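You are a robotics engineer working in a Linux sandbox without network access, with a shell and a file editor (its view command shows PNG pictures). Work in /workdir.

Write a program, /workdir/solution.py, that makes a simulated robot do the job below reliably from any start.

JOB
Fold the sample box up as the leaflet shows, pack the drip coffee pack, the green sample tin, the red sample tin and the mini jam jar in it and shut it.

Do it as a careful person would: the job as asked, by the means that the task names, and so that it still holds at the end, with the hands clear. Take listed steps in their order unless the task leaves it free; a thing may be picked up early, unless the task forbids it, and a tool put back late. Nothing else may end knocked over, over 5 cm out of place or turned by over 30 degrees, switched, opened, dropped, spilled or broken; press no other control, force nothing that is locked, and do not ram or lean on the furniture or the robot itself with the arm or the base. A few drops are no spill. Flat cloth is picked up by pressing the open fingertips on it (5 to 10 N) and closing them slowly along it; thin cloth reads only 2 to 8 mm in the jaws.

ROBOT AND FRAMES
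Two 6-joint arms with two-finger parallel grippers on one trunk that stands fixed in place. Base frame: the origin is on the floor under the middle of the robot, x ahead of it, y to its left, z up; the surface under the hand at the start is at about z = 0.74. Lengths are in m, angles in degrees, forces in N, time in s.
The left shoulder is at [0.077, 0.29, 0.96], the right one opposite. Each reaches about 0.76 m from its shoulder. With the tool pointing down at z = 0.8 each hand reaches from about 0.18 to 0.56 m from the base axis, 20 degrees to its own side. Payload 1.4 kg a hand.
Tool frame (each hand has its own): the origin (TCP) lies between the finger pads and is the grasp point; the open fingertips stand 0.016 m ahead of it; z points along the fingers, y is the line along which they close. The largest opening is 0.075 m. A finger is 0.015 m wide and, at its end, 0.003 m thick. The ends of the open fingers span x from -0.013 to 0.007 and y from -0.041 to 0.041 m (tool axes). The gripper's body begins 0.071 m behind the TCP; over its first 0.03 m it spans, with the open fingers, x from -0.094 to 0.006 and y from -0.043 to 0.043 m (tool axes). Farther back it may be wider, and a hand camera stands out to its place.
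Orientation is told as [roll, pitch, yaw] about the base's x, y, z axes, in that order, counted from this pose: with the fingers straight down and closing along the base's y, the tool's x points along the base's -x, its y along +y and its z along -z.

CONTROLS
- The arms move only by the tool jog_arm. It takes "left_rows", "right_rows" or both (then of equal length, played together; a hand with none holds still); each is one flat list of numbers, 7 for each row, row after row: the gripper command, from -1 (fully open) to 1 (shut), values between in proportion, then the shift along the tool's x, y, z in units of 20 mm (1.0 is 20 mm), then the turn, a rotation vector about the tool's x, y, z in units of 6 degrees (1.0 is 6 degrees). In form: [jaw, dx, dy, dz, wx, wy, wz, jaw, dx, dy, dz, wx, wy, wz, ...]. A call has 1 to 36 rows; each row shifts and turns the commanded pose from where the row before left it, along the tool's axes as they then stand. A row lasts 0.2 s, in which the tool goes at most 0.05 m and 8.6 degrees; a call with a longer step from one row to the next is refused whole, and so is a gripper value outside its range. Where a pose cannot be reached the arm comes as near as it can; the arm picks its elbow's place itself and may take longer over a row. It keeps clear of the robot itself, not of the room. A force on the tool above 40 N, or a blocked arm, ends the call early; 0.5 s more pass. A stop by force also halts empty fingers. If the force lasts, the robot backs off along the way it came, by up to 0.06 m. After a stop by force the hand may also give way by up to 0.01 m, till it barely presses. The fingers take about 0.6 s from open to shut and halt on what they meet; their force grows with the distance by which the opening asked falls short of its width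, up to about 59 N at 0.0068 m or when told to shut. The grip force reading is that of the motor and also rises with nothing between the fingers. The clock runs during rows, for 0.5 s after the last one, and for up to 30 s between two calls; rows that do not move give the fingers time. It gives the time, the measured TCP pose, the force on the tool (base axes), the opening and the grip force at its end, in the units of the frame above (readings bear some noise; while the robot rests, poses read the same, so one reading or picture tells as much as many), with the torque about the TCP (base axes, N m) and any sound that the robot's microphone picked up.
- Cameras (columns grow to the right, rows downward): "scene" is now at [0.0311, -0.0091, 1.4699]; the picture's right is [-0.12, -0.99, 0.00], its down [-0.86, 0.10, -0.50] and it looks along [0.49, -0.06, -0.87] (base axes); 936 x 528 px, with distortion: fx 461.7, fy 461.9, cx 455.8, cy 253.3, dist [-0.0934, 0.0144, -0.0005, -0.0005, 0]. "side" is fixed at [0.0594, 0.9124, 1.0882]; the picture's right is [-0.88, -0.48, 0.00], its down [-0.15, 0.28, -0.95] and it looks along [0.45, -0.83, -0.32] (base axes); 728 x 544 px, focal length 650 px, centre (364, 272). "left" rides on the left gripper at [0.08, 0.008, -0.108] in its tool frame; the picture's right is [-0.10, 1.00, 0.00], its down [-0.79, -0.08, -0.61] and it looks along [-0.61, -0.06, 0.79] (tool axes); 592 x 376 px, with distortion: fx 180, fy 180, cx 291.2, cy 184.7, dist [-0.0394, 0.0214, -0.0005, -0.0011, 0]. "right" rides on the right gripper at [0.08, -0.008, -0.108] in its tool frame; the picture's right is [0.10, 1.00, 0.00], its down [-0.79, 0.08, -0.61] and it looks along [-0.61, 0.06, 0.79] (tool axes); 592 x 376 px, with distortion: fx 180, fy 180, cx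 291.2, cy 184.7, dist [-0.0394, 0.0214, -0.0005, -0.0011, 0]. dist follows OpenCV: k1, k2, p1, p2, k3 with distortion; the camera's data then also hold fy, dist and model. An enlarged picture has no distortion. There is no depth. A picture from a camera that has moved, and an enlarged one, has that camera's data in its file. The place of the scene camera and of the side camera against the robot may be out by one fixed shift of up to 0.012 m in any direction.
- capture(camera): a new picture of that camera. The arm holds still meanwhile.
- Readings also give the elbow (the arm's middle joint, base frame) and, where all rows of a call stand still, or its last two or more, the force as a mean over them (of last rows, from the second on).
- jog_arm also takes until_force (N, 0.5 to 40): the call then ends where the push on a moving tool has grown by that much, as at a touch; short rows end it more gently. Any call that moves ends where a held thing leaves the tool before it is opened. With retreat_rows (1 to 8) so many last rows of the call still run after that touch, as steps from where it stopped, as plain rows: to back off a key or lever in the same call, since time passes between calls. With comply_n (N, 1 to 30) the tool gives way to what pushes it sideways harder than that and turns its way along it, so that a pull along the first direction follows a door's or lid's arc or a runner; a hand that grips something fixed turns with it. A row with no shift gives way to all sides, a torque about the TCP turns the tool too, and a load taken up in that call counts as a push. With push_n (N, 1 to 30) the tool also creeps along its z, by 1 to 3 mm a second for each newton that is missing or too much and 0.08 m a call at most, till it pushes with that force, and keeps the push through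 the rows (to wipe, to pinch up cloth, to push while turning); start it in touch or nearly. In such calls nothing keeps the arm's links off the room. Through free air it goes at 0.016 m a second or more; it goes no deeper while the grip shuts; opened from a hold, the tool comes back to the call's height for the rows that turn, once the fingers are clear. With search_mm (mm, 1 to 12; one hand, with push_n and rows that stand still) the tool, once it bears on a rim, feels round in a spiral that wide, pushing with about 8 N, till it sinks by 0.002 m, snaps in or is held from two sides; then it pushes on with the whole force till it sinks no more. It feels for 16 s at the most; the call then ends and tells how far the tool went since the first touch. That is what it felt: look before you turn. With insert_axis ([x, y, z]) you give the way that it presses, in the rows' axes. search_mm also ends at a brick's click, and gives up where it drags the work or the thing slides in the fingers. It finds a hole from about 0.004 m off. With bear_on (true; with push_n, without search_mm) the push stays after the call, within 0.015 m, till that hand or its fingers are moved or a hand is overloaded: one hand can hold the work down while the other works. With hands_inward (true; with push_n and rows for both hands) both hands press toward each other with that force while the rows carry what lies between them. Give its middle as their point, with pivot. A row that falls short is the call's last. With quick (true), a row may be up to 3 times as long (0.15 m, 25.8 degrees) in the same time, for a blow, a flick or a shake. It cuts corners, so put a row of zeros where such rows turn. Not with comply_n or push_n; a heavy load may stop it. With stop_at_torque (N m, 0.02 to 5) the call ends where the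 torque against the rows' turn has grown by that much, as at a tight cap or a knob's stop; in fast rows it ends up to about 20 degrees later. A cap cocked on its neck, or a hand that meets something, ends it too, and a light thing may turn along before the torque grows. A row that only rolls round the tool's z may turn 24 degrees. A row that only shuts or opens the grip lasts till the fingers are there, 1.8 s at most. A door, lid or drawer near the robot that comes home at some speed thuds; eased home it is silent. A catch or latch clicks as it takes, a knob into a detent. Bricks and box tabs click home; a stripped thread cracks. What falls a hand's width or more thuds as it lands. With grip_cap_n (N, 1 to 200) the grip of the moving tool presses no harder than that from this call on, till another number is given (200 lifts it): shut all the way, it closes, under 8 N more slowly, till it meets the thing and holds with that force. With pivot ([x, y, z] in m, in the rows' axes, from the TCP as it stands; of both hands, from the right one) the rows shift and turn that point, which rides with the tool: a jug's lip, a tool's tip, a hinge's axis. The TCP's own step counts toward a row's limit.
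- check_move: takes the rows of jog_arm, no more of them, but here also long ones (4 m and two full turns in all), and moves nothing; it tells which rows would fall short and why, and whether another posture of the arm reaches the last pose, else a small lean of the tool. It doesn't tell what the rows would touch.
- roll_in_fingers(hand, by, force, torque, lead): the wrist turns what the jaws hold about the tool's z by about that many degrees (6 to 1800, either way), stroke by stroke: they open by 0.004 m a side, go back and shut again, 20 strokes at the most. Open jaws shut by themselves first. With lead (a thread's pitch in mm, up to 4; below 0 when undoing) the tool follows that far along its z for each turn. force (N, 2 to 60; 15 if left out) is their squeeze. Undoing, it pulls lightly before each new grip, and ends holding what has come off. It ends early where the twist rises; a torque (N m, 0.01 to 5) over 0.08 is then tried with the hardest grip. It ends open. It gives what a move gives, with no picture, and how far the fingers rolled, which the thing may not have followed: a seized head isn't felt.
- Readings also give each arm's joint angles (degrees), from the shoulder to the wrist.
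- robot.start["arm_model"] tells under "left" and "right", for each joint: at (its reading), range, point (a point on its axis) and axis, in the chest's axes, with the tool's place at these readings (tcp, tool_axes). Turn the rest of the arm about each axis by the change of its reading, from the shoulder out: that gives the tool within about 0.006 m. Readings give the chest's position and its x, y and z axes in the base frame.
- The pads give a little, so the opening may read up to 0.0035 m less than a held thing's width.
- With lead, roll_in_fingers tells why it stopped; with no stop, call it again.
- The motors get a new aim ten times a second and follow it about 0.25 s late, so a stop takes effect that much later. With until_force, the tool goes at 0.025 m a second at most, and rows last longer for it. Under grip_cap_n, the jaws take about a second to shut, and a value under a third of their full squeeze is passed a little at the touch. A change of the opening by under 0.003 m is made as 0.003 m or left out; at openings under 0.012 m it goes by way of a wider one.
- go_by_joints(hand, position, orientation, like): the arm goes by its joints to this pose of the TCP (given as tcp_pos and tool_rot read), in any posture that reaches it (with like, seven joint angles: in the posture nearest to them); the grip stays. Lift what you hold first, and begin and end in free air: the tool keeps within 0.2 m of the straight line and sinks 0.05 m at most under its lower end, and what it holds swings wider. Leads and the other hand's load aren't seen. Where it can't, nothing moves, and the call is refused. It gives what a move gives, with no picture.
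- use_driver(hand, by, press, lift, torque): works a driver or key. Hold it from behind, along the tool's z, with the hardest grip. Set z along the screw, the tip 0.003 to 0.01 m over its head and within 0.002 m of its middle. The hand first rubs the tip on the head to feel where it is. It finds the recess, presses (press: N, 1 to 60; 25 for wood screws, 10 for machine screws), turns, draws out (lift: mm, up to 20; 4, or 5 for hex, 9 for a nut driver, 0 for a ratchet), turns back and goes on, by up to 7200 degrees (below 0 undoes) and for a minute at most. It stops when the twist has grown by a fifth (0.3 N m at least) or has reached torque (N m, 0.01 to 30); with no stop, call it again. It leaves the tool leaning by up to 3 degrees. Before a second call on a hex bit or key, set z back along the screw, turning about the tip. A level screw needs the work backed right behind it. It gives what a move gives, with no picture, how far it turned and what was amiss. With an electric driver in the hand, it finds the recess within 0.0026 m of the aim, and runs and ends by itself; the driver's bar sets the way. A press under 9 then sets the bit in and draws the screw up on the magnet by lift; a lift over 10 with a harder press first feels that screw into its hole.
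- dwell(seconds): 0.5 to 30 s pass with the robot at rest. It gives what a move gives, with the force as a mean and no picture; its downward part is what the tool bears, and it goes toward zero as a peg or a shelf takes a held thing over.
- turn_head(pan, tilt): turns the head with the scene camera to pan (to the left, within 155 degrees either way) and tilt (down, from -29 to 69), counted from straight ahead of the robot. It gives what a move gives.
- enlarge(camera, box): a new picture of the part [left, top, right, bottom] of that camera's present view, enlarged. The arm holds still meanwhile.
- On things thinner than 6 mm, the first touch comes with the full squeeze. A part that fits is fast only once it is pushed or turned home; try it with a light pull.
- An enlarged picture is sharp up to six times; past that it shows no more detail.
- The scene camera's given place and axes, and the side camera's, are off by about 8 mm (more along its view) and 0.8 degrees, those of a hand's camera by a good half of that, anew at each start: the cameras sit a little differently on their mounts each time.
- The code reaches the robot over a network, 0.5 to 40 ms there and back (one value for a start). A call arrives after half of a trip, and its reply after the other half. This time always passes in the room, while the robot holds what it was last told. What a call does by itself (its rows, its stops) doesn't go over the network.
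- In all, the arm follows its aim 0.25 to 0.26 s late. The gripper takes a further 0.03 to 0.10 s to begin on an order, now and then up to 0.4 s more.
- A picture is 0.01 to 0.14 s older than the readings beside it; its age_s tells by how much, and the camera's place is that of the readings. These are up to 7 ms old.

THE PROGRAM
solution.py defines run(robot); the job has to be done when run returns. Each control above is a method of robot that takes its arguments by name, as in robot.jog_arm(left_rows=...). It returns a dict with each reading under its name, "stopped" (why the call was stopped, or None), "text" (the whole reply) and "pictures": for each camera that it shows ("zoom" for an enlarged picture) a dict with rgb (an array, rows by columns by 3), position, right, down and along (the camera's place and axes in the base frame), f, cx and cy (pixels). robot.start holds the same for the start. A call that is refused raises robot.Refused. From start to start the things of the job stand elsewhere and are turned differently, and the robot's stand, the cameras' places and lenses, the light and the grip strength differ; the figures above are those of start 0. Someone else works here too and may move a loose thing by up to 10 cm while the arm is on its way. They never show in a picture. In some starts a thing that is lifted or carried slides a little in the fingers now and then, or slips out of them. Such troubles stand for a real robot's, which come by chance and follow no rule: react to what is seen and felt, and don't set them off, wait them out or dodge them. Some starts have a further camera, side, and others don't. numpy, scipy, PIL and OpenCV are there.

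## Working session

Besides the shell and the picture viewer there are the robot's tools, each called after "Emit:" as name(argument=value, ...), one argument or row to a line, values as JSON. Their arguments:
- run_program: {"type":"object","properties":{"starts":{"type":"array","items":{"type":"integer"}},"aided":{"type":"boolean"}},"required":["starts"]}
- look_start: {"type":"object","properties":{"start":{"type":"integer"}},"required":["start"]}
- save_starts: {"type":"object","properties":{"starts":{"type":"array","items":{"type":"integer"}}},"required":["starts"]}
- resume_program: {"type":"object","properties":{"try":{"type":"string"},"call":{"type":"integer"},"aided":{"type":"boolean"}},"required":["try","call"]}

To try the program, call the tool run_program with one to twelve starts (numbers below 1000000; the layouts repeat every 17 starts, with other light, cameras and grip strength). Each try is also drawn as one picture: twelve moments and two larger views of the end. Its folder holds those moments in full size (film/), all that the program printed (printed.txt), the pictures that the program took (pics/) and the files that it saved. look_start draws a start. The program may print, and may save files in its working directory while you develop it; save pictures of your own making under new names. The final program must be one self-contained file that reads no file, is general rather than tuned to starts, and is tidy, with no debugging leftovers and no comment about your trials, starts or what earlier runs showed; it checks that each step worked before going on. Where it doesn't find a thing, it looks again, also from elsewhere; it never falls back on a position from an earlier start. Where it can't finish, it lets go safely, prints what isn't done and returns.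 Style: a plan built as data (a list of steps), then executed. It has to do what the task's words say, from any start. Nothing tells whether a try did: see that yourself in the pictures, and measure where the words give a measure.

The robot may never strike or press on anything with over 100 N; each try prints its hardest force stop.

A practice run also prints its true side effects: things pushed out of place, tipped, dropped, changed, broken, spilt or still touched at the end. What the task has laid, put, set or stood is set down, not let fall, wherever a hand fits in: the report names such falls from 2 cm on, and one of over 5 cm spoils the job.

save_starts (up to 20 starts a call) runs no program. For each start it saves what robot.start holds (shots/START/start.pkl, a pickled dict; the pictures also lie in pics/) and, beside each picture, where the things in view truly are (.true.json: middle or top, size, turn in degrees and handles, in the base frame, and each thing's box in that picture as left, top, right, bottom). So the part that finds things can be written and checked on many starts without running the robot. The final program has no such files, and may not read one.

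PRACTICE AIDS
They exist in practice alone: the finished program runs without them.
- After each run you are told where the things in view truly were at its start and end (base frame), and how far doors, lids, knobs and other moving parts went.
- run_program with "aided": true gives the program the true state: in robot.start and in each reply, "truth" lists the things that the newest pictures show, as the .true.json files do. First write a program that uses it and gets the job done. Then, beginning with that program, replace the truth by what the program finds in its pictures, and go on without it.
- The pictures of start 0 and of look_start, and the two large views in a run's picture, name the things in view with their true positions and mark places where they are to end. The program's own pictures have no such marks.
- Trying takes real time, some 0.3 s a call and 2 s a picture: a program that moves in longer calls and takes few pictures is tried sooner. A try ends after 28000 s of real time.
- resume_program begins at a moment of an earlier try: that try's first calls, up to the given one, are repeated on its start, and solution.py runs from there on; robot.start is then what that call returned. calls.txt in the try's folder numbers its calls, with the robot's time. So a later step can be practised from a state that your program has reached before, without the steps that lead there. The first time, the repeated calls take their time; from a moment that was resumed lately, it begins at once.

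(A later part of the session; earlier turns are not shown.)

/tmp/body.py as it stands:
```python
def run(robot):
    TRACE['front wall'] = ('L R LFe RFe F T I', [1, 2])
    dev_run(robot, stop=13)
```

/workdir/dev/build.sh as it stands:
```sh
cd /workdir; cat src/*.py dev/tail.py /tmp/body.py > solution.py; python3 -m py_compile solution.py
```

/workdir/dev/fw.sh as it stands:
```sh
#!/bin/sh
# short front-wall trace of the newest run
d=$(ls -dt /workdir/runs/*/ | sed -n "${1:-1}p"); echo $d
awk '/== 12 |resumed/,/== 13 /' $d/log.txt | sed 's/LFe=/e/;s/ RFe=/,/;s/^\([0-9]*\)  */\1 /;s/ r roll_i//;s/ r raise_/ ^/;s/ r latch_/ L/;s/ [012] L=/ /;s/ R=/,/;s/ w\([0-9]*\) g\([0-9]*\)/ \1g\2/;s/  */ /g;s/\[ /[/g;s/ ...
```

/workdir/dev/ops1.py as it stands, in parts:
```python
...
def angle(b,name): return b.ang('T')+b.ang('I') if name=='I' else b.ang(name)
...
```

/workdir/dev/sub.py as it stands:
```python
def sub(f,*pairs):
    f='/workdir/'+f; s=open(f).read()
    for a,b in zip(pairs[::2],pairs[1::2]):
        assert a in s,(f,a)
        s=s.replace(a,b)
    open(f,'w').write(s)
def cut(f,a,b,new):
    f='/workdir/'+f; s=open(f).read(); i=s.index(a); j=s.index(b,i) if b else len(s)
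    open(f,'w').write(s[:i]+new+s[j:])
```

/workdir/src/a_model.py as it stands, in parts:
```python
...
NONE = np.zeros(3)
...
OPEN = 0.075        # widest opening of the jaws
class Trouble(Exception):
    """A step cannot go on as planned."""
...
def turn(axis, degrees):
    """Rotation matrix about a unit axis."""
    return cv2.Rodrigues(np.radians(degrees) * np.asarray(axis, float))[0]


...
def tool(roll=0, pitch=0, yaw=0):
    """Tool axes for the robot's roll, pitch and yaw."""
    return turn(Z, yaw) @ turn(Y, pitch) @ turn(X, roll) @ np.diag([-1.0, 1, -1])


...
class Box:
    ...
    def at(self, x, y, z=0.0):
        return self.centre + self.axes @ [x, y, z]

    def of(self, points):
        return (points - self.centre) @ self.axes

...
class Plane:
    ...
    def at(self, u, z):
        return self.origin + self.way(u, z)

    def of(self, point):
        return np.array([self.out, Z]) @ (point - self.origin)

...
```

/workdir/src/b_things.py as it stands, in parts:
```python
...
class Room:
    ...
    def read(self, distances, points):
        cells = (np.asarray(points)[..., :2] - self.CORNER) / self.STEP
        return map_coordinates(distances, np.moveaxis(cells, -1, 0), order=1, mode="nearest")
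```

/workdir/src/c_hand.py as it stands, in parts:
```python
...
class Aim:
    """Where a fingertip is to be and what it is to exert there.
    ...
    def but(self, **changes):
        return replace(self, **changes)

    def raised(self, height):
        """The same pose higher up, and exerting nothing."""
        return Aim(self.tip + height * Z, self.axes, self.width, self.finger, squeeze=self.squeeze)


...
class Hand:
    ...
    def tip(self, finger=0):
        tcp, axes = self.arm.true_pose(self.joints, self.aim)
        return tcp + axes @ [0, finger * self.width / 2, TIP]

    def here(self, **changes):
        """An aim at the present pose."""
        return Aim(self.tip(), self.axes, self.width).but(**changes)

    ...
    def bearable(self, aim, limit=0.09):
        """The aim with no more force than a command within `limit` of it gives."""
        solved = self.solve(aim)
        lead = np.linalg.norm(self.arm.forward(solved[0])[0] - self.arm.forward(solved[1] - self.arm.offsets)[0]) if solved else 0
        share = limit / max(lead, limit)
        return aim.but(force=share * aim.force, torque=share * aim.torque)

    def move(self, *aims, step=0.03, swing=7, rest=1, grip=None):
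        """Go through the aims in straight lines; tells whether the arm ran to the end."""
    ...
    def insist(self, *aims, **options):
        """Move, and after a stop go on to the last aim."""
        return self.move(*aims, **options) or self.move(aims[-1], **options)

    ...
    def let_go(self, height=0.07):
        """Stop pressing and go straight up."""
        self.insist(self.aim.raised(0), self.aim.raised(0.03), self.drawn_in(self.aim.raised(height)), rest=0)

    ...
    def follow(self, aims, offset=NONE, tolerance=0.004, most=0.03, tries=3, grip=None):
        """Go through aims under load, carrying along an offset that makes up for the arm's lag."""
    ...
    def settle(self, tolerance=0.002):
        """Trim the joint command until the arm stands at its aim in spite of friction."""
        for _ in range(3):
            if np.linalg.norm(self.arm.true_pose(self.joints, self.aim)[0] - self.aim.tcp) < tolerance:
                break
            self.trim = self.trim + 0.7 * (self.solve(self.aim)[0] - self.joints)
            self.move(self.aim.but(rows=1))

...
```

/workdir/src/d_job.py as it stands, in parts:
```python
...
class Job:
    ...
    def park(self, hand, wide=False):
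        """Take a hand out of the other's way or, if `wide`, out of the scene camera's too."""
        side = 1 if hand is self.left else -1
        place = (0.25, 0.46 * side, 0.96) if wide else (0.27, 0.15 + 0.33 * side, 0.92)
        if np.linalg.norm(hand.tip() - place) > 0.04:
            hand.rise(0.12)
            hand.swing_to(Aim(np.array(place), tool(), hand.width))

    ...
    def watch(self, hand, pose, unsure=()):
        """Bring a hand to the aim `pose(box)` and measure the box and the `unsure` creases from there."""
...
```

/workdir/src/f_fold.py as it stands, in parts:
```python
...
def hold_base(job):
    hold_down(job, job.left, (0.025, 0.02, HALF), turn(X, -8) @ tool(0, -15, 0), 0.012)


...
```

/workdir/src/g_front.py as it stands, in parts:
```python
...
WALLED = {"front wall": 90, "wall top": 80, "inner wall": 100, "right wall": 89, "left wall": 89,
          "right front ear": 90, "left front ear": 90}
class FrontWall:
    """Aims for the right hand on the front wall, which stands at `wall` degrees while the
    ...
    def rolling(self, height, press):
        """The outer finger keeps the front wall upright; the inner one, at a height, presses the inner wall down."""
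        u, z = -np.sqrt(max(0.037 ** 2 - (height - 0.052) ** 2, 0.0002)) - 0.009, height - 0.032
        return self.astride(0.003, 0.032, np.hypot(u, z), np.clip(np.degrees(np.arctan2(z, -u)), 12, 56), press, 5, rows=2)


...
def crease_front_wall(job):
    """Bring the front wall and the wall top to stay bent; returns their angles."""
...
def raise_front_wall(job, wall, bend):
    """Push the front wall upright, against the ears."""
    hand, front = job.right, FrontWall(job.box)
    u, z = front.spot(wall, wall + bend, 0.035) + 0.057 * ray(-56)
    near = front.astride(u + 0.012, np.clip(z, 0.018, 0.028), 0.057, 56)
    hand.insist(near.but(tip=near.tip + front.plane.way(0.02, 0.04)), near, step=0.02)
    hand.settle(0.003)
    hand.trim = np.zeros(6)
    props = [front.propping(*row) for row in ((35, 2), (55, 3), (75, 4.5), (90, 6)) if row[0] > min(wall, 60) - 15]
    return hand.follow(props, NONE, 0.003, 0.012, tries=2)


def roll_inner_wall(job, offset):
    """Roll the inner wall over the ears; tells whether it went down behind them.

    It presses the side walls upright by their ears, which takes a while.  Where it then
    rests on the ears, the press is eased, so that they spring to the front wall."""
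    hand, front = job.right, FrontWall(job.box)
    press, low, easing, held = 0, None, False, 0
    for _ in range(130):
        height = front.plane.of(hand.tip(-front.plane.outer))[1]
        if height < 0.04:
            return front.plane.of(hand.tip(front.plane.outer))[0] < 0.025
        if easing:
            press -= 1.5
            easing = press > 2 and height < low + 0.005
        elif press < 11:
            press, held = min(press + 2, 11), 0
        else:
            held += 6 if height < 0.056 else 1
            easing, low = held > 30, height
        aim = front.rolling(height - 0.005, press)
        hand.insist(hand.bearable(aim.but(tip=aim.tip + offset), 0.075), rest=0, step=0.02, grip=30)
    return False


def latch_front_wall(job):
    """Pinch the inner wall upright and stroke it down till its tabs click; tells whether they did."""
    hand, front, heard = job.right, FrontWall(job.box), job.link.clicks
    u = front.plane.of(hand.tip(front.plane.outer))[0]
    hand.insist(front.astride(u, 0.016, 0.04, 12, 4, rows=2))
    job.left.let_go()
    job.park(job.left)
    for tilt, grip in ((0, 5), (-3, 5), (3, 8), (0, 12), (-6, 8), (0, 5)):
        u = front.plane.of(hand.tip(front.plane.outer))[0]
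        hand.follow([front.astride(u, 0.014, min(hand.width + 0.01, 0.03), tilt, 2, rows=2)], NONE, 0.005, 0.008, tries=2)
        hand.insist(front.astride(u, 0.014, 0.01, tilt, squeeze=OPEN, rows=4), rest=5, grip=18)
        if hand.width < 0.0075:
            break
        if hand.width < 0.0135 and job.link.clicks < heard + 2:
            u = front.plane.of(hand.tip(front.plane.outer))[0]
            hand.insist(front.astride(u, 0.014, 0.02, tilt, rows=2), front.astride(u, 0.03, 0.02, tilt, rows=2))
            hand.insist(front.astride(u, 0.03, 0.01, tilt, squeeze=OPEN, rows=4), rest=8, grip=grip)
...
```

```bash
cd /workdir; dev/fw.sh
```

```text
/workdir/runs/137_start4/
444 resumed /workdir/runs/136_start4/steps.pkl close the front wall 0.0
444  12 close the front wall (call 342, real 0) [0.406 0.149 y-3 t0 L79,78 e71,78 LBe94 RB
497 ^ [-151 67] [-182 20] 56g0 [3 6] 73,76 e71,79 F24 T45 I7
498 ^ [-74 70] [-104 22] 56g0 [3 6] 72,76 e78,80 F62 T60 I14
499 ^ [-73 68] [-103 21] 56g1 [3 6] 72,76 e78,80 F61 T63 I15
500 ^ [-69 70] [-100 22] 56g0 [3 6] 72,75 e79,81 F62 T63 I15
500 ^ [-59 77] [-89 28] 57g1 [3 6] 72,75 e80,82 F65 T61 I15
501 ^ [-53 79] [-83 31] 57g2 [3 6] 72,74 e86,85 F75 T51 I13
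503 [-39 71] [-78 31] 57g0 [3 6] 75,77 e101,99 F85 T54 I16
505 [-32 63] [-75 31] 54g2 [3 6] 79,80 e111,110 F91 T58 I18
507 [-30 58] [-74 32] 52g3 [3 6] 82,82 e115,113 F93 T58 I25
509 [-30 57] [-75 33] 51g1 [3 6] 83,83 e116,114 F93 T60 I25
511 [-30 56] [-75 33] 51g0 [3 6] 84,84 e116,114 F92 T62 I25
513 [-30 55] [-77 34] 51g0 [3 6] 85,85 e116,114 F92 T64 I25
515 [-30 54] [-76 33] 51g1 [3 6] 85,85 e116,114 F92 T65 I25
516 [-31 53] [-75 35] 48g0 [3 6] 87,86 e116,114 F91 T68 I25
518 [-30 52] [-75 34] 48g0 [3 6] 87,87 e116,114 F91 T68 I25
520 [-30 52] [-75 34] 48g0 [3 6] 87,87 e116,114 F91 T70 I24
522 [-30 51] [-75 34] 48g0 [3 6] 88,87 e116,114 F91 T71 I23
524 [-30 52] [-75 35] 48g1 [3 6] 88,88 e116,114 F91 T71 I23
526 [-30 52] [-75 35] 48g1 [3 6] 88,88 e116,114 F91 T71 I23
528 [-30 51] [-75 34] 48g2 [3 6] 88,88 e116,114 F91 T71 I24
530 [-29 51] [-74 34] 48g2 [3 6] 89,89 e116,114 F91 T72 I24
531 [-30 51] [-75 34] 48g0 [3 6] 89,89 e116,114 F91 T72 I24
533 [-30 49] [-75 33] 48g0 [3 6] 90,89 e116,114 F91 T73 I24
535 [-29 49] [-75 34] 48g0 [3 6] 90,90 e116,114 F91 T74 I24
537 [-29 49] [-75 34] 48g1 [3 6] 90,90 e116,114 F91 T74 I24
539 [-29 49] [-75 34] 48g1 [3 6] 90,90 e97,113 F91 T75 I23
541 [-32 35] [-75 23] 45g1 [3 6] 90,90 e90,94 F90 T94 I24
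542 L [-36 27] [-75 19] 39g1 [3 6] 90,90 e90,91 F90 T98 I34
547 L [-43 19] [-74 18] 30g2 [3 7] 90,90 e90,90 F90 T98 I51
550 L [-51 19] [-73 18] 22g15 [3 9] 90,90 e90,90 F89 T96 I64
551 L [-46 18] [-76 19] 30g2 [4 5] 90,90 e90,90 F89 T96 I57
552 L [-44 13] [-74 15] 30g2 [4 7] 90,90 e90,90 F89 T97 I59
554 L [-53 16] [-70 16] 17g12 [5 11] 88,88 e90,90 F89 T76 I94
555 L [-45 14] [-72 14] 27g1 [5 8] 88,88 e90,90 F88 T78 I80
557 L [-56 13] [-71 12] 15g14 [3 10] 88,88 e90,90 F89 T74 I98
558 L [-51 13] [-76 13] 25g1 [3 5] 88,88 e90,90 F88 T77 I84
559 L [-49 12] [-74 13] 25g2 [3 7] 88,88 e90,90 F88 T78 I84
562 L [-59 14] [-69 14] 10g16 [3 11] 88,88 e90,90 F90 T69 I109
563 L [-52 24] [-71 24] 20g0 [4 11] 88,88 e90,90 F90 T70 I109
566 L [-59 27] [-68 27] 9g19 [3 12] 88,88 e90,90 F90 T70 I110
568 L [-60 26] [-69 26] 9g19 [3 12] 88,88 e90,90 F90 T71 I109
569 !! stopped in row 2 (right hand): force 40 N latch_front_wall
569 L [-66 6] [-84 6] 19g0 [-1 2] 88,88 e90,90 F90 T75 I104
570 L [-57 6] [-75 9] 19g0 [0 8] 88,88 e90,90 F90 T76 I103
570 L [-52 7] [-71 10] 19g0 [2 13] 88,88 e90,90 F90 T76 I103
573 L [-54 13] [-63 14] 9g16 [4 16] 89,89 e90,90 F90 T77 I103
574 L [-47 21] [-67 23] 20g0 [4 17] 89,89 e90,90 F90 T77 I102
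577 L [-51 29] [-60 30] 9g19 [5 19] 89,89 e90,90 F90 T75 I105
```

```bash
cd /workdir; python - <<'EOF'
exec(open('/workdir/dev/sub.py').read())
f='src/g_front.py'
cut(f,'def roll_inner_wall','@@END@@' ,'') if 0 else None
s=open(f).read()
s=s[:s.index('def roll_inner_wall')]+'''def roll_inner_wall(job, offset):
    """Roll the inner wall over the ears; tells whether it went down behind them.

    It presses the side walls upright by their ears, which takes a while.  Where it then
    rests on the ears, the press is eased, so that they spring back to the front wall."""
    hand, front = job.right, FrontWall(job.box)
    press, low, held = 0, None, 0
    for _ in range(130):
        height = front.plane.of(hand.tip(-front.plane.outer))[1]
        if height < 0.04:
            return front.plane.of(hand.tip(front.plane.outer))[0] < 0.025
        if low is not None:
            press = min(press - 1, 4)
            low = low if press > 0 and height < low + 0.004 else None
        elif press < 13:
            press, held = min(press + 2, 13), 0
        else:
            held += 8 if height < 0.055 else 1
            low = height if held > 30 else None
        aim = front.rolling(height - 0.006 if low is None else low + 0.006, press)
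        hand.insist(hand.bearable(aim.but(tip=aim.tip + offset), 0.08), rest=0, step=0.02, grip=30)
    return False


def pinch_front_wall(job):
    """Pinch the inner wall upright, till its tabs stand in their slots; tells whether they do."""
    hand, front = job.right, FrontWall(job.box)

    def astride(width, tilt, press=0, **more):
        return front.astride(front.plane.of(hand.tip(front.plane.outer))[0], 0.015, width, tilt, press, **more)

    hand.insist(astride(0.04, 12, 4, rows=2))
    job.left.let_go()
    job.park(job.left)
    for tilt in (0, -3, 3, 0, -6, 0, 3, -3):
        hand.follow([astride(min(hand.width + 0.008, 0.03), tilt, 2, rows=2)], NONE, 0.005, 0.008, tries=2)
        hand.insist(astride(0.01, tilt, squeeze=OPEN, rows=4), rest=7, grip=28)
        if hand.width < 0.0115:
            break
    return 0.0075 < hand.width < 0.0115


def press_front_wall(job, heard):
    """Press on the wall top till both tabs have clicked."""
    def ridge(box):
        return Aim(box.at(0, -0.0745, 0.053), box.axes @ turn(X, -8) @ tool(0, 0, 90), 0.03)

    hand = job.left
    for press in (14, 22, 30):
        if job.link.clicks >= heard + 2:
            break
        job.watch(hand, lambda box: ridge(box).raised(0.04))
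        aim = ridge(job.box)
        hand.insist(aim.raised(0.01))
        hand.settle()
        hand.insist(aim.but(force=-5 * Z, rows=2), hand.bearable(aim.but(force=-press * Z)), step=0.01, rest=6)
        hand.let_go(0.04)
    return job.link.clicks >= heard + 2


def close_front_wall(job):
    hand, heard = job.right, job.link.clicks
    for _ in range(5):
        hold_base(job)
        seated = roll_inner_wall(job, raise_front_wall(job, *crease_front_wall(job))) and pinch_front_wall(job)
        free = hand.here(width=0.035 if seated else OPEN, rows=4)
        hand.insist(hand.here(), free, free.raised(0.08))
        job.park(hand)
        job.park(job.left)
        job.box.angle.update(WALLED if seated else {"front wall": 45, "wall top": 45, "inner wall": 0})
        if seated and press_front_wall(job, heard):
            return
    raise Trouble("the front wall's tabs do not click home")
'''
open(f,'w').write(s)
sub(f,'0.003, 0.012, tries=2)\n','0.003, 0.012, tries=2) * (1, 1, 0)\n')
EOF
sh dev/build.sh; sed -i 's/s\/ r latch_\/ L\//s\/ r pinch_\/ P\/;s\/ l press_\/ V\//' dev/fw.sh
```

```text
(no output)
```

Emit:
resume_program(
  try="135_start4",
  call=342,
  aided=true,
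)

```text
start 4: the program ran to its end; ended at 547 s after 87 calls; force stops 0; side effects: none; picture: runs/138_start4/film.png
truly, at the start (base frame, m): sample box middle [0.436, 0.275, 0.741], turned -3.0 degrees; drip coffee pack middle [0.329, -0.187, 0.754], turned -93.0 degrees; sample box inside top [0.436, 0.277, 0.743], turned -3.0 degrees; sample tin middle [0.542, -0.016, 0.754], turned 124.0 degrees; sample tin middle [0.418, -0.19, 0.754], turned 106.0 degrees; mini jam jar middle [0.386, -0.043, 0.757], turned 43.0 degrees; sample box left front ear middle [0.32, 0.176, 0.741], turned to -0.0 degrees (shut 90.0, open 0.0); sample box front wall middle [0.431, 0.171, 0.741], turned to -0.0 degrees (shut 90.0, open 0.0); sample box left side middle [0.325, 0.281, 0.741], turned to 0.0 degrees (shut 90.0, open 0.0); sample box wall top middle [0.43, 0.143, 0.741], turned to -0.0 degrees (shut 90.0, open 0.0); sample box inner wall middle [0.428, 0.115, 0.741], turned to 0.0 degrees (shut 90.0, open 0.0); sample box left back ear middle [0.33, 0.385, 0.741], turned to 0.0 degrees (shut 90.0, open 0.0); sample box right front ear middle [0.542, 0.165, 0.741], turned to -0.0 degrees (shut 90.0, open 0.0); sample box back wall middle [0.441, 0.38, 0.741], turned to -0.0 degrees (shut 90.0, open 0.0); sample box right side middle [0.548, 0.27, 0.741], turned to 0.0 degrees (shut 90.0, open 0.0); sample box right back ear middle [0.553, 0.374, 0.741], turned to 0.0 degrees (shut 90.0, open 0.0)
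truly, at the end (base frame, m): sample box middle [0.402, 0.083, 0.742], turned -1.0 degrees; drip coffee pack middle [0.329, -0.275, 0.754], turned 179.0 degrees; sample box inside top [0.402, 0.085, 0.743], turned -1.0 degrees; sample tin middle [0.542, -0.338, 0.755], turned 124.0 degrees; sample tin middle [0.425, -0.256, 0.755], turned 103.0 degrees; sample box inner wall middle [0.401, -0.001, 0.795], turned to 57.7 degrees (shut 90.0, open 0.0); sample box wall top middle [0.401, -0.026, 0.785], turned to 52.9 degrees (shut 90.0, open 0.0); sample box left front ear middle [0.34, 0.004, 0.77], turned to 82.2 degrees (shut 90.0, open 0.0); sample box front wall middle [0.401, -0.011, 0.761], turned to 52.4 degrees (shut 90.0, open 0.0); sample box left side middle [0.313, 0.084, 0.766], turned to 83.2 degrees (shut 90.0, open 0.0); sample box right front ear middle [0.462, 0.003, 0.77], turned to 82.2 degrees (shut 90.0, open 0.0); sample box right side middle [0.492, 0.082, 0.766], turned to 83.2 degrees (shut 90.0, open 0.0); sample box left back ear middle [0.341, 0.158, 0.77], turned to 93.8 degrees (shut 90.0, open 0.0); sample box right back ear middle [0.465, 0.156, 0.77], turned to 94.6 degrees (shut 90.0, open 0.0); sample box back wall middle [0.403, 0.187, 0.742], turned to 0.2 degrees (shut 90.0, open 0.0); sample box lid middle [0.405, 0.286, 0.742], turned to -0.3 degrees (shut 90.0, open 0.0)
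truly, parts that move: sample box left front ear turns from 90 (shut) to 0 (open) degrees: -0 at the start, -0 to 117.2 on the way, 82.2 at the end; sample box front wall turns from 90 (shut) to 0 (open) degrees: -0 at the start, -0 to 93.1 on the way, 52.4 at the end; sample box left side turns from 90 (shut) to 0 (open) degrees: 0 at the start, 0 to 90.4 on the way, 83.2 at the end; sample box wall top turns from 90 (shut) to 0 (open) degrees: -0 at the start, -0 to 98.1 on the way, 52.9 at the end; sample box inner wall turns from 90 (shut) to 0 (open) degrees: 0 at the start, 0 to 111.8 on the way, 57.7 at the end; sample box left back ear turns from 90 (shut) to 0 (open) degrees: 0 at the start, 0 to 94.1 on the way, 93.8 at the end; sample box right front ear turns from 90 (shut) to 0 (open) degrees: -0 at the start, -0 to 114.4 on the way, 82.2 at the end; sample box back wall turns from 90 (shut) to 0 (open) degrees: -0 at the start, -0 to 0.7 on the way, 0.2 at the end
```

```bash
cd /workdir; dev/fw.sh
```

```text
/workdir/runs/138_start4/
444 resumed /workdir/runs/137_start4/steps.pkl close the front wall 0.0
444  12 close the front wall (call 342, real 0) [0.406 0.149 y-3 t0 L79,78 e71,78 LBe94 RB
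495 ^ [-151 67] [-183 20] 56g0 [2 7] 73,76 e72,79 F24 T41 I10
496 ^ [-75 71] [-106 23] 56g0 [2 7] 72,76 e78,80 F61 T57 I14
497 ^ [-74 68] [-104 21] 56g0 [2 7] 72,76 e78,80 F61 T61 I15
498 ^ [-68 70] [-99 22] 56g0 [2 7] 72,75 e79,81 F64 T60 I15
498 ^ [-58 77] [-87 28] 57g2 [2 7] 72,75 e81,82 F68 T58 I15
499 ^ [-57 77] [-87 29] 57g1 [2 7] 72,75 e81,82 F68 T58 I15
500 ^ [-55 77] [-85 29] 57g2 [2 7] 72,75 e83,84 F72 T54 I15
500 ^ [-52 78] [-82 31] 57g2 [2 7] 72,74 e86,85 F77 T50 I14
502 [-38 73] [-79 33] 57g0 [2 7] 74,76 e100,98 F85 T52 I16
504 [-35 67] [-77 33] 54g2 [2 7] 77,78 e105,103 F86 T57 I19
506 [-29 60] [-73 33] 52g4 [2 7] 81,82 e116,113 F93 T58 I22
508 [-29 58] [-74 34] 52g1 [2 7] 82,82 e117,114 F93 T58 I25
510 [-29 57] [-75 34] 52g2 [2 7] 83,83 e117,114 F93 T60 I26
512 [-30 54] [-74 34] 49g1 [2 7] 85,85 e117,114 F92 T62 I27
514 [-29 55] [-74 36] 49g0 [2 7] 85,85 e117,114 F92 T63 I27
516 [-29 54] [-74 35] 49g0 [2 7] 85,85 e117,114 F92 T64 I27
518 [-32 54] [-76 25] 53g2 [2 7] 86,85 e94,105 F89 T69 I23
520 [-32 59] [-76 30] 53g1 [2 7] 85,84 e94,98 F89 T65 I19
521 [-31 61] [-75 37] 50g1 [2 7] 86,84 e96,98 F91 T62 I18
523 [-31 55] [-76 32] 50g1 [2 7] 86,85 e95,96 F90 T68 I22
525 [-31 28] [-76 16] 46g1 [2 7] 90,90 e93,93 F91 T97 I29
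526 P [-35 25] [-74 16] 40g1 [2 7] 90,90 e91,91 F90 T98 I35
531 P [-42 18] [-72 17] 30g2 [3 9] 90,90 e90,90 F90 T98 I53
532 P [-42 17] [-72 17] 30g2 [3 9] 90,90 e90,90 F90 T98 I52
536 P [-53 19] [-65 18] 12g24 [5 16] 88,88 e90,90 F90 T71 I104
536 P [-50 7] [-69 8] 20g0 [5 15] 88,88 e90,90 F90 T70 I104
537 P [-46 12] [-66 13] 20g0 [5 17] 88,88 e90,90 F89 T70 I104
540 P [-52 14] [-60 15] 9g34 [7 21] 88,88 e90,90 F90 T68 I112
547 FAILED Trouble('the left hand cannot reach [0.401, 0.003, 0.854]') [('close_front_wall
```

```bash
cd /workdir; tail -8 runs/138_start4/log.txt | cut -c1-330; grep -A3 "click" runs/137_start4/log.txt | cut -c1-150; grep -B6 "click" runs/137_start4/log.txt | cut -c1-150
```

```text
532      r pinch_ [-42  17] [-72  17] w30 g2 [3 9] 0 L=90 R=90 LFe=90 RFe=90 F=90 T=98 I=52
536      r pinch_ [-53  19] [-65  18] w12 g24 [ 5 16] 1 L=88 R=88 LFe=90 RFe=90 F=90 T=71 I=104
536      r pinch_ [-50   7] [-69   8] w20 g0 [ 5 15] 0 L=88 R=88 LFe=90 RFe=90 F=90 T=70 I=104
537      r pinch_ [-46  12] [-66  13] w20 g0 [ 5 17] 0 L=88 R=88 LFe=90 RFe=90 F=89 T=70 I=104
540      r pinch_ [-52  14] [-60  15] w9 g34 [ 7 21] 1 L=88 R=88 LFe=90 RFe=90 F=90 T=68 I=112
542      r close_ [-40  85] [-75  86] w35 g2 [1 4] 11 L=88 R=88 LFe=89 RFe=89 F=87 T=68 I=78
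547   fit [ -3.1 -59.6] 3 err [-1.4 -5.3] 1.2 F=90/52 T=80/53 I=100/58 RFe=90/82 LFe=90/82 (0.5s)
547 FAILED Trouble('the left hand cannot reach [0.401, 0.003, 0.854]') [('close_front_wall', 1685), ('press_front_wall', 1666), ('watch', 1004), ('travel', 850), ('swing_to', 819)] [0.402 0.083 y-1 t0 L=83 R=83 LFe=82 RFe=82 LBe=94 RBe=95 F=52 T=53 I=58]
593    !! heard: click, click close_front_wall
593      r close_ [-19  97] [-94  98] w75 g0 [ 0 12] 0 L=89 R=89 LFe=90 RFe=90 F=90 T=81 I=98
597   fit FAILED [0.403 0.152 y-3 t0 L=89 R=89 LFe=90 RFe=90 LBe=94 RBe=94 F=90 T=81 I=98]
598   fit FAILED [0.403 0.152 y-3 t0 L=89 R=89 LFe=90 RFe=90 LBe=94 RBe=94 F=90 T=81 I=98]
580      r latch_ [-51   7] [-71   8] w20 g0 [ 3 18] 0 L=89 R=89 LFe=90 RFe=90 F=90 T=78 I=101
581      r latch_ [-42   9] [-62  10] w20 g0 [ 4 20] 0 L=89 R=89 LFe=90 RFe=90 F=90 T=78 I=101
583      r latch_ [-52   8] [-61   8] w9 g14 [ 2 20] 0 L=89 R=89 LFe=90 RFe=90 F=90 T=79 I=102
585      r latch_ [-45  22] [-65  22] w20 g0 [ 2 20] 0 L=89 R=89 LFe=90 RFe=90 F=90 T=78 I=100
588      r latch_ [-52  25] [-61  25] w9 g26 [ 2 20] 0 L=89 R=89 LFe=90 RFe=90 F=90 T=79 I=101
589      r latch_ [-53  25] [-62  25] w9 g25 [ 2 20] 0 L=89 R=89 LFe=90 RFe=90 F=90 T=79 I=101
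593    !! heard: click, click close_front_wall
```

View /workdir/runs/138_start4/film.png

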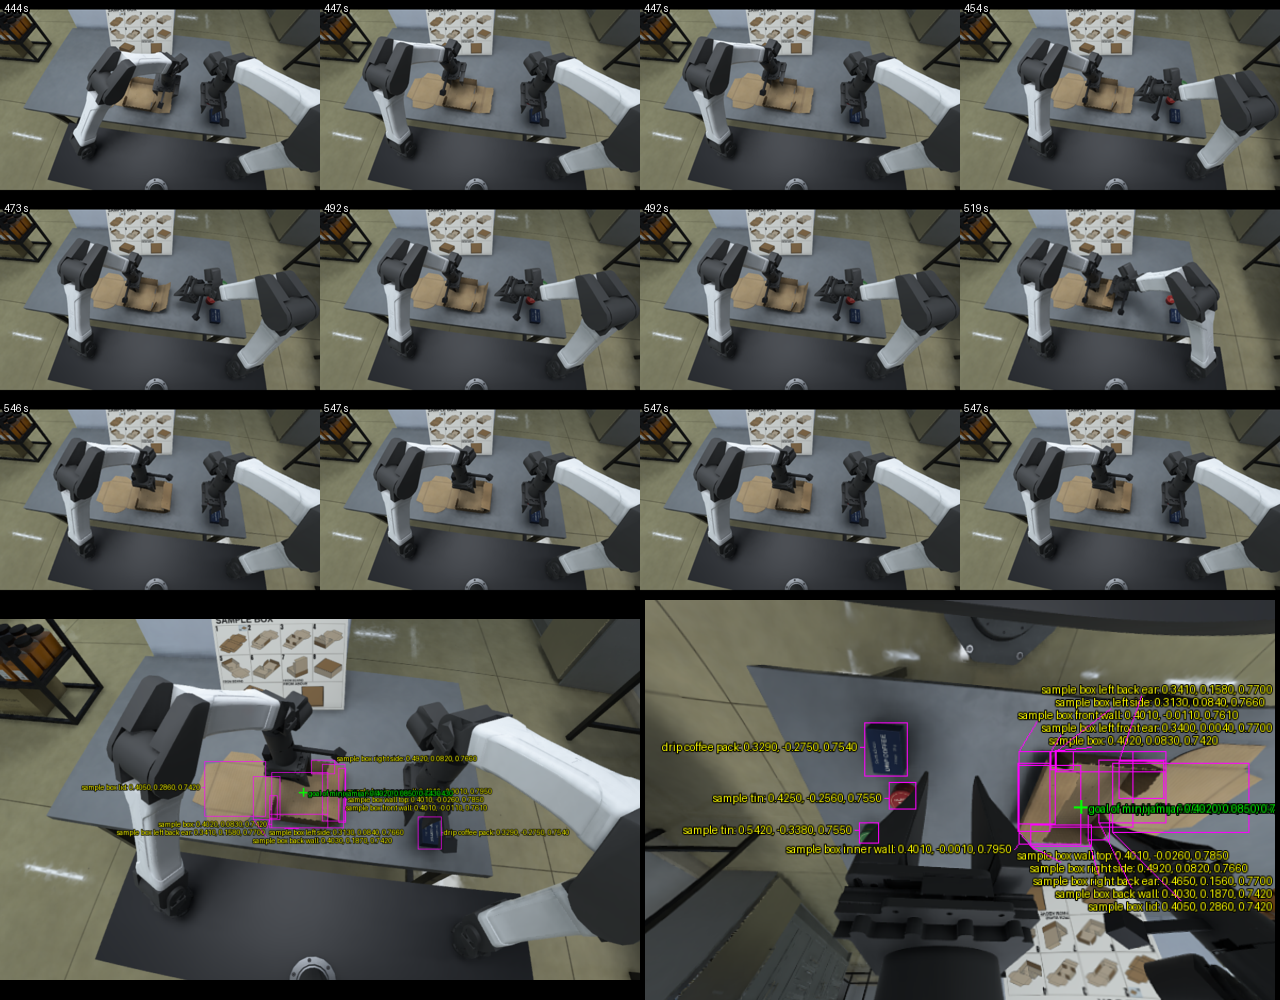

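```bash
cd /workdir; python - <<'EOF'
exec(open('/workdir/dev/sub.py').read())
f='src/g_front.py'
s=open(f).read()
s=s[:s.index('def pinch_front_wall')]+'''def pinch_front_wall(job, heard):
    """Pinch the inner wall upright and stroke it down into its slots; tells whether the fingers held it."""
    hand, front = job.right, FrontWall(job.box)

    def astride(height, width, tilt=-3, **more):
        return front.astride(front.plane.of(hand.tip(front.plane.outer))[0], height, width, tilt, **more)

    hand.insist(astride(0.016, 0.04, 12, press=4, rows=2))
    job.left.let_go()
    job.park(job.left)
    strokes = 0
    for tilt in (0, -3, 3, -3, -6, 0, 3, -3, 0, -6):
        if job.link.clicks >= heard + 2 or strokes == 4:
            break
        hand.follow([astride(0.015, min(hand.width + 0.009, 0.03), tilt, rows=2)], NONE, 0.005, 0.008, tries=2)
        hand.insist(astride(0.015, 0.01, tilt, squeeze=OPEN, rows=4), rest=7, grip=24)
        if hand.width < 0.0075:
            return False
        if hand.width < 0.0115:
            light, strokes = hand.width - 0.0002 * strokes, strokes + 1
            hand.insist(astride(0.015, 0.018, rows=2), astride(0.03, 0.018, rows=2))
            hand.insist(astride(0.03, light, rows=4), rest=4)
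            drag = min(8 + 1.2 * job.link.state["right_grasp_force"], 24)
            hand.move(astride(0.024, light, rows=4).but(force=-drag * Z), rest=2)
    return strokes > 0


def press_front_wall(job, heard):
    """Press on the wall top till both tabs have clicked; tells whether the wall is fast."""
    def ridge(box):
        return FrontWall(box).astride(-0.003, 0.053, 0.002, 0)

    hand = job.right
    for press in (14, 22, 30):
        if job.link.clicks >= heard + 2:
            break
        job.watch(hand, lambda box: ridge(box).raised(0.04), {"front wall": (30, 95)})
        if job.box.angle["front wall"] < 78:
            return False
        aim = ridge(job.box)
        hand.insist(aim.raised(0.01))
        hand.settle()
        hand.move(aim.but(force=-5 * Z, rows=2), hand.bearable(aim.but(force=-press * Z)), step=0.01, rest=6)
        hand.let_go(0.04)
    return True


def close_front_wall(job):
    hand, heard = job.right, job.link.clicks
    for _ in range(5):
        hold_base(job)
        seated = roll_inner_wall(job, raise_front_wall(job, *crease_front_wall(job))) and pinch_front_wall(job, heard)
        free = hand.here(width=OPEN, rows=4)
        hand.insist(hand.here(), free, free.raised(0.08))
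        job.park(job.left)
        job.box.angle.update(WALLED)
        fast = seated and press_front_wall(job, heard)
        job.park(hand)
        job.box.angle.update(WALLED if fast else {"front wall": 45, "wall top": 60, "inner wall": 0})
        if fast:
            return
    raise Trouble("the front wall's tabs do not click home")
'''
open(f,'w').write(s)
EOF
sh dev/build.sh; sed -i 's/ l press_/ r press_/' dev/fw.sh
```

```text
(no output)
```

Emit:
resume_program(
  try="135_start4",
  call=342,
  aided=true,
)

```text
start 4: the program ran to its end; ended at 548 s after 80 calls; force stops 0; side effects: none; picture: runs/139_start4/film.png
truly, at the start (base frame, m): sample box middle [0.436, 0.275, 0.741], turned -3.0 degrees; drip coffee pack middle [0.329, -0.187, 0.754], turned -93.0 degrees; sample box inside top [0.436, 0.277, 0.743], turned -3.0 degrees; sample tin middle [0.542, -0.016, 0.754], turned 124.0 degrees; sample tin middle [0.418, -0.19, 0.754], turned 106.0 degrees; mini jam jar middle [0.386, -0.043, 0.757], turned 43.0 degrees; sample box left front ear middle [0.32, 0.176, 0.741], turned to -0.0 degrees (shut 90.0, open 0.0); sample box front wall middle [0.431, 0.171, 0.741], turned to -0.0 degrees (shut 90.0, open 0.0); sample box left side middle [0.325, 0.281, 0.741], turned to 0.0 degrees (shut 90.0, open 0.0); sample box wall top middle [0.43, 0.143, 0.741], turned to -0.0 degrees (shut 90.0, open 0.0); sample box inner wall middle [0.428, 0.115, 0.741], turned to 0.0 degrees (shut 90.0, open 0.0); sample box left back ear middle [0.33, 0.385, 0.741], turned to 0.0 degrees (shut 90.0, open 0.0); sample box right front ear middle [0.542, 0.165, 0.741], turned to -0.0 degrees (shut 90.0, open 0.0); sample box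 back wall middle [0.441, 0.38, 0.741], turned to -0.0 degrees (shut 90.0, open 0.0); sample box right side middle [0.548, 0.27, 0.741], turned to 0.0 degrees (shut 90.0, open 0.0); sample box right back ear middle [0.553, 0.374, 0.741], turned to 0.0 degrees (shut 90.0, open 0.0)
truly, at the end (base frame, m): sample box middle [0.411, 0.163, 0.741], turned -4.0 degrees; drip coffee pack middle [0.329, -0.275, 0.754], turned 179.0 degrees; sample box inside top [0.411, 0.164, 0.743], turned -4.0 degrees; sample tin middle [0.542, -0.338, 0.755], turned 124.0 degrees; sample tin middle [0.425, -0.256, 0.755], turned 103.0 degrees; mini jam jar middle [0.509, -0.258, 0.757], turned 43.0 degrees; sample box left lid wing middle [0.326, 0.376, 0.742], turned to 0.0 degrees (shut 90.0, open 0.0); sample box lid flap middle [0.434, 0.459, 0.742], turned to 0.0 degrees (shut 90.0, open 0.0); sample box lid middle [0.427, 0.365, 0.741], turned to -0.0 degrees (shut 90.0, open 0.0); sample box left back ear middle [0.358, 0.241, 0.767], turned to 93.7 degrees (shut 90.0, open 0.0); sample box left front ear middle [0.347, 0.091, 0.767], turned to 89.6 degrees (shut 90.0, open 0.0); sample box back wall middle [0.419, 0.267, 0.742], turned to 0.0 degrees (shut 90.0, open 0.0); sample box wall top middle [0.405, 0.087, 0.792], turned to 80.2 degrees (shut 90.0, open 0.0); sample box front wall middle [0.404, 0.084, 0.767], turned to 89.5 degrees (shut 90.0, open 0.0); sample box inner wall middle [0.405, 0.091, 0.768], turned to 98.9 degrees (shut 90.0, open 0.0); sample box right lid wing middle [0.528, 0.361, 0.742], turned to 0.0 degrees (shut 90.0, open 0.0)
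truly, parts that move: sample box left front ear turns from 90 (shut) to 0 (open) degrees: -0 at the start, -0 to 120.4 on the way, 89.6 at the end; sample box front wall turns from 90 (shut) to 0 (open) degrees: -0 at the start, -0 to 91.9 on the way, 89.5 at the end; sample box left side turns from 90 (shut) to 0 (open) degrees: 0 at the start, 0 to 90.1 on the way, 88.8 at the end; sample box wall top turns from 90 (shut) to 0 (open) degrees: -0 at the start, -0 to 97.3 on the way, 80.2 at the end; sample box inner wall turns from 90 (shut) to 0 (open) degrees: 0 at the start, 0 to 110.4 on the way, 98.9 at the end; sample box left back ear turns from 90 (shut) to 0 (open) degrees: 0 at the start, 0 to 94.1 on the way, 93.7 at the end; sample box right front ear turns from 90 (shut) to 0 (open) degrees: -0 at the start, -0 to 116.2 on the way, 89.6 at the end; sample box back wall turns from 90 (shut) to 0 (open) degrees: -0 at the start, -0 to 2.5 on the way, 0 at the end
```

```bash
cd /workdir; dev/fw.sh 1 4 | grep -v "\^"
```

```text
/workdir/runs/139_start4/
444 resumed /workdir/runs/138_start4/steps.pkl close the front wall 0.0
444  12 close the front wall (call 342, real 0) [0.406 0.149 y-3 t0 L79,78 e71,78 LBe94 RB
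507 [-38 70] [-81 33] 57g2 [3 8] 75,77 e99,96 F80 T59 I19
510 [-32 61] [-76 33] 52g4 [3 8] 80,81 e113,109 F88 T62 I23
514 [-29 54] [-74 35] 50g1 [3 8] 86,86 e120,116 F92 T66 I24
518 [-32 60] [-76 36] 51g0 [3 8] 86,84 e92,98 F88 T66 I18
522 [-34 34] [-80 19] 48g1 [3 8] 90,90 e91,91 F88 T96 I27
523 P [-37 28] [-76 19] 41g1 [3 8] 90,90 e90,90 F88 T97 I35
529 P [-42 22] [-71 21] 29g2 [8 10] 90,90 e90,90 F88 T97 I51
530 P [-43 22] [-73 22] 29g1 [8 10] 90,90 e90,90 F88 T97 I51
532 P [-50 22] [-69 21] 19g20 [9 13] 89,89 e90,90 F89 T89 I73
533 P [-41 21] [-69 23] 28g2 [11 13] 89,89 e90,90 F88 T88 I66
534 P [-40 21] [-68 22] 28g2 [11 13] 89,89 e90,90 F89 T89 I65
537 P [-52 21] [-61 21] 9g22 [12 20] 88,88 e90,90 F90 T70 I110
539 P [-44 26] [-62 27] 18g1 [11 18] 88,88 e90,90 F89 T74 I94
541 P [-51 27] [-60 28] 10g10 [11 19] 3 L88,88 e90,90 F90 T70 I109
543 !! heard: click, click pinch_front_wall
543 P [-55 7] [-64 8] 10g8 [6 18] 89,89 e90,90 F90 T80 I100
548  13 set the box for packing (call 422, real 146) [0.411 0.163 y-4 t0 L89,89 e90,90 LBe
```

```bash
cd /workdir; cat src/h_lid.py
```

```text
# ---------------------------------------------------------------------------- packing

def packing_pose(job):
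    """Where the lid's edges are folded and the box is packed."""
    corners = [(0.137, 0.145), (0.137, 0.265), (0.07, 0.325), (0.09, 0.0)]
    return work_pose(job, (0.385, 0.06, -15), corners, (-0.0815, 0.205))


def is_packed(job, sample):
    """Whether the right hand's camera shows the sample standing in its place in the box."""
    x, y, yaw, leans = sample.slot
    if np.abs(job.box.of(sample.place)[:2]).max() > 0.08:
        return False
    job.watch(job.right, lambda box: grasp(box.at(x, y, HALF), box.yaw + yaw, leans[0], 0.06).raised(0.075))
    sample.place = job.box.at(x, y, HALF)
    if fit_sample(job.look(job.right), sample, 0.02) > 0.7:
        corners = job.box.of(sample.solid(sample.yaw) + sample.place)
        return bool((np.abs(corners[:, :2] - (0, 0.003)) < (0.079, 0.066)).all())
    find_samples(job, [sample])
    return False


def pack(job, name):
    """Put a sample in its place in the box."""
    sample = next(sample for sample in job.samples if sample.name == name)
    x, y, yaw, leans = sample.slot

    def put(_, lean):
        return grasp(job.box.at(x, y, HALF), job.box.yaw + yaw, lean, OPEN)

    job.park(job.left)
    for _ in range(6):
        if is_packed(job, sample):
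            return
        if not job.box.near(job.station, 0.014, 5):
            job.park(job.right)
            bring_back(job)
            job.park(job.left)
        carry(job, sample, put, leans, 0.072)
    raise Trouble(f"the {name} does not get into the box")


# ---------------------------------------------------------------------------- the lid

class Lid:
    """Aims about the lid, for the angles `back` of the back wall and `lid` of the lid's own crease."""

    def __init__(self, box, along=0.0):
        self.plane, self.flap = Plane(box, "back wall", along), np.clip(box.angle["flap"], 45, 68)

    @staticmethod
    def spot(back, lid, reach, gap=0.0):
        """A place on the lid's outer face."""
        return 0.0505 * ray(back) + reach * ray(back + lid) - gap * ray(back + lid + 90)

    def pinching(self, back, lid, pull=0, reach=0.021, width=0.003, squeeze=OPEN, **more):
        """The flap lies between the left hand's fingers."""
        plane, total = self.plane, back + lid
        flap = total + np.interp(total, (0, 30), (self.flap, 47))
        return Aim(plane.at(*self.spot(back, lid, 0.1483) + reach * ray(flap)), plane.axes(flap - 90, -min(28, 12 + 0.3 * total)),
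                   width, 0, plane.way(*pull * ray(total + 60)), squeeze=squeeze, **more)

    def pushing(self, back, lid, reach, tilt, push, gap=0.003):
        """The left hand's closed fingers push the lid."""
        plane = self.plane
        return Aim(plane.at(*self.spot(back, lid, reach, gap)), plane.axes(-tilt, np.interp(tilt, (15, 30), (-15, -28))), 0, 0,
                   plane.way(*push * ray(back + lid + 90)))

    def tucking(self, y, push=0, tilt=17, z=0.063):
        """The upright back of the right hand's closed fingers meets the flap's edge."""
        return Aim(self.plane.at(y - 0.079, z), self.plane.axes(tilt, -12), 0, 0, self.plane.way(push, 0))


def look_at_lid(job):
    """Measure the lid from behind; returns the angles of its two creases."""
    job.watch(job.left, lambda box: Lid(box).pushing(20, 0, 0.22, 40, 0), {"back wall": (0, 95), "lid": (0, 95)})
    return job.box.angle["back wall"], job.box.angle["lid"]


def hold_box(job):
    """Hold the box down by a tin in it, leaning out of the lid's way."""
    tin = next(sample for sample in job.samples if sample.name == "green tin")
    hold_down(job, job.right, (*tin.slot[:2], HALF + tin.size[2]), turn(X, 45) @ tool(0, -10, 0), 0, 11)


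def crease_back_wall(job):
    """Pull the lid up by its flap, till it stays high enough for a finger to get under it."""
    hand = job.left
    for _ in range(5):
        back, lid = look_at_lid(job)
        if back + lid > 22:
            return back, lid
        aims = Lid(job.box)
        hand.insist(aims.pinching(back, lid, 0, 0.065, 0.03, 0))
        hand.settle(0.003)
        hand.insist(aims.pinching(back, lid, 0, 0.021, 0.03, 0), step=0.015)
        hand.settle(0.003)
        hand.insist(aims.pinching(back, lid, rows=3), rest=5, grip=12)
        hand.trim = np.zeros(6)
        hand.insist(*[aims.pinching(angle, 5, 2) for angle in np.linspace(back + 8, 65, 6)], step=0.025)
        job.link.wait(4)
        free = partial(aims.pinching, 30, 3, 0, width=0.06, squeeze=0)
        hand.insist(aims.pinching(50, 4, 1), aims.pinching(34, 3), free(rows=3), free(reach=0.085), rest=0)
        job.box.angle["back wall"] = 32
    raise Trouble("the back wall does not come up")


def swing_lid(job, back, lid):
    """Push the back wall up and the lid over, till the flap hangs above the front wall."""
    hand, aims = job.left, Lid(job.box)
    under = aims.pushing(back, lid, 0.115, 48, 0, 0.05)
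    under.tip[2] = max(under.tip[2], TABLE + 0.02)
    hand.insist(under.but(tip=under.tip + aims.plane.way(0.06, 0)), under)
    hand.trim = np.zeros(6)
    raising = [(15, 25, 0.11, 52, 1.5), (30, 25, 0.095, 54, 2), (46, 25, 0.07, 54, 2.5), (62, 25, 0.045, 52, 3.2),
               (78, 22, 0.04, 48, 3.5), (90, 18, 0.04, 45, 3.5)]
    hand.insist(*[aims.pushing(*row) for row in raising if row[0] + row[1] > back + lid + 5], step=0.025)
    job.link.wait(4)
    offset = hand.follow([aims.pushing(90, angle, reach, 42, push) for angle, reach, push in
                          ((14, 0.075, 2.5), (16, 0.125, 2), (26, 0.128, 2.2), (34, 0.125, 1.8))], tolerance=0.005, most=0.015, tries=2)
    job.link.wait(3)
    held = job.right.aim.raised(0)
    job.right.insist(held, held.but(tip=held.tip - 0.05 * held.axes[:, 2]), held.but(tip=held.tip + aims.plane.way(-0.12, 0.06)), rest=0)
    hand.follow([aims.pushing(90, *row, 1.7) for row in ((45, 0.118, 38), (56, 0.108, 34), (66, 0.097, 30))],
                offset, 0.003, 0.015, tries=2)


def look_at_flap(job):
    """Measure the lid and its flap from beside the front wall."""
    job.watch(job.right, lambda box: Lid(box, -0.01).tucking(-0.135, 0, 22, 0.07), {"lid": (44, 97), "flap": (15, 110)})
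    return job.box.angle["lid"], job.box.angle["flap"]


def lower_lid(job, angle, push, offset=NONE):
    return job.left.follow([Lid(job.box).pushing(90, angle, 0.075, 35, push)], offset, 0.003, 0.015, tries=2)


def tuck_flap(job):
    """Guide the flap in behind the front wall as the lid comes down."""
    hand, offset = job.right, lower_lid(job, 64, 3)
    job.box.angle.update({"back wall": 90, "lid": 64})
    if not 50 < look_at_flap(job)[0] < 76 or job.box.angle["back wall"] < 78:
        raise Trouble("the lid is stuck")
    offset = lower_lid(job, 64, 3.5, offset)
    tucking = Lid(job.box, -0.01).tucking
    hand.insist(tucking(-0.112, 0, 12))
    hand.settle(0.003)
    hand.trim = np.zeros(6)
    lead = hand.follow([tucking(*row) for row in ((-0.096, 1, 12), (-0.084, 2, 12), (-0.073, 2.5, 15), (-0.063, 2.8, 18))],
                       tolerance=0.003, most=0.012, tries=2)
    offset = lower_lid(job, 70, 5, offset)
    hand.follow([tucking(-0.063, 2.8, 19)], lead, 0.003, 0.012, tries=2)
    lower_lid(job, 80, 4, lower_lid(job, 76, 5, offset))
    hand.insist(tucking(-0.085), tucking(-0.13, z=0.07), rest=0)
    job.box.angle["lid"] = 85


def press_lid(job, seconds):
    """Press the lid home, then lift the finger a little; tells whether the lid stays down."""
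    pushing = Lid(job.box).pushing
    job.left.insist(pushing(90, 90, 0.075, 30, 8).but(rows=4))
    job.link.wait(seconds)
    job.left.insist(pushing(90, 90, 0.075, 30, 0), pushing(90, 68, 0.075, 35, 0))
    job.link.wait(5)
    lid, flap = look_at_flap(job)
    return lid > 85 and flap > 68


def is_shut(job):
    """Whether the scene camera sees the outline of a shut box, and card all over it."""
    view = job.stand_back()
    job.box = fit_box([view], job.box, ()) or job.box
    hull = np.zeros_like(view.card)
    cv2.fillConvexPoly(hull, cv2.convexHull(view.project(np.vstack(job.box.outlines())).round().astype(np.int32)), 1)
    card = cv2.morphologyEx(view.card, cv2.MORPH_CLOSE, np.ones((7, 7))) & cv2.dilate(hull, np.ones((25, 25)))
    return (card & hull).sum() > 0.85 * (card | hull).sum()


def shut_lid(job):
    job.park(job.right)
    hold_box(job)
    swing_lid(job, *crease_back_wall(job))
    tuck_flap(job)
    for attempt in range(6):
        lid, flap = look_at_flap(job)
        if lid < 76 or flap < 68:
            tuck_flap(job)
        elif press_lid(job, 5 + 5 * attempt):
            break
    job.left.insist(*[Lid(job.box).pushing(90, angle, 0.085, tilt, 0) for angle, tilt in ((55, 36), (30, 42), (0, 45))], rest=0)
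    if not is_shut(job):
        raise Trouble("the lid does not stay shut")
```

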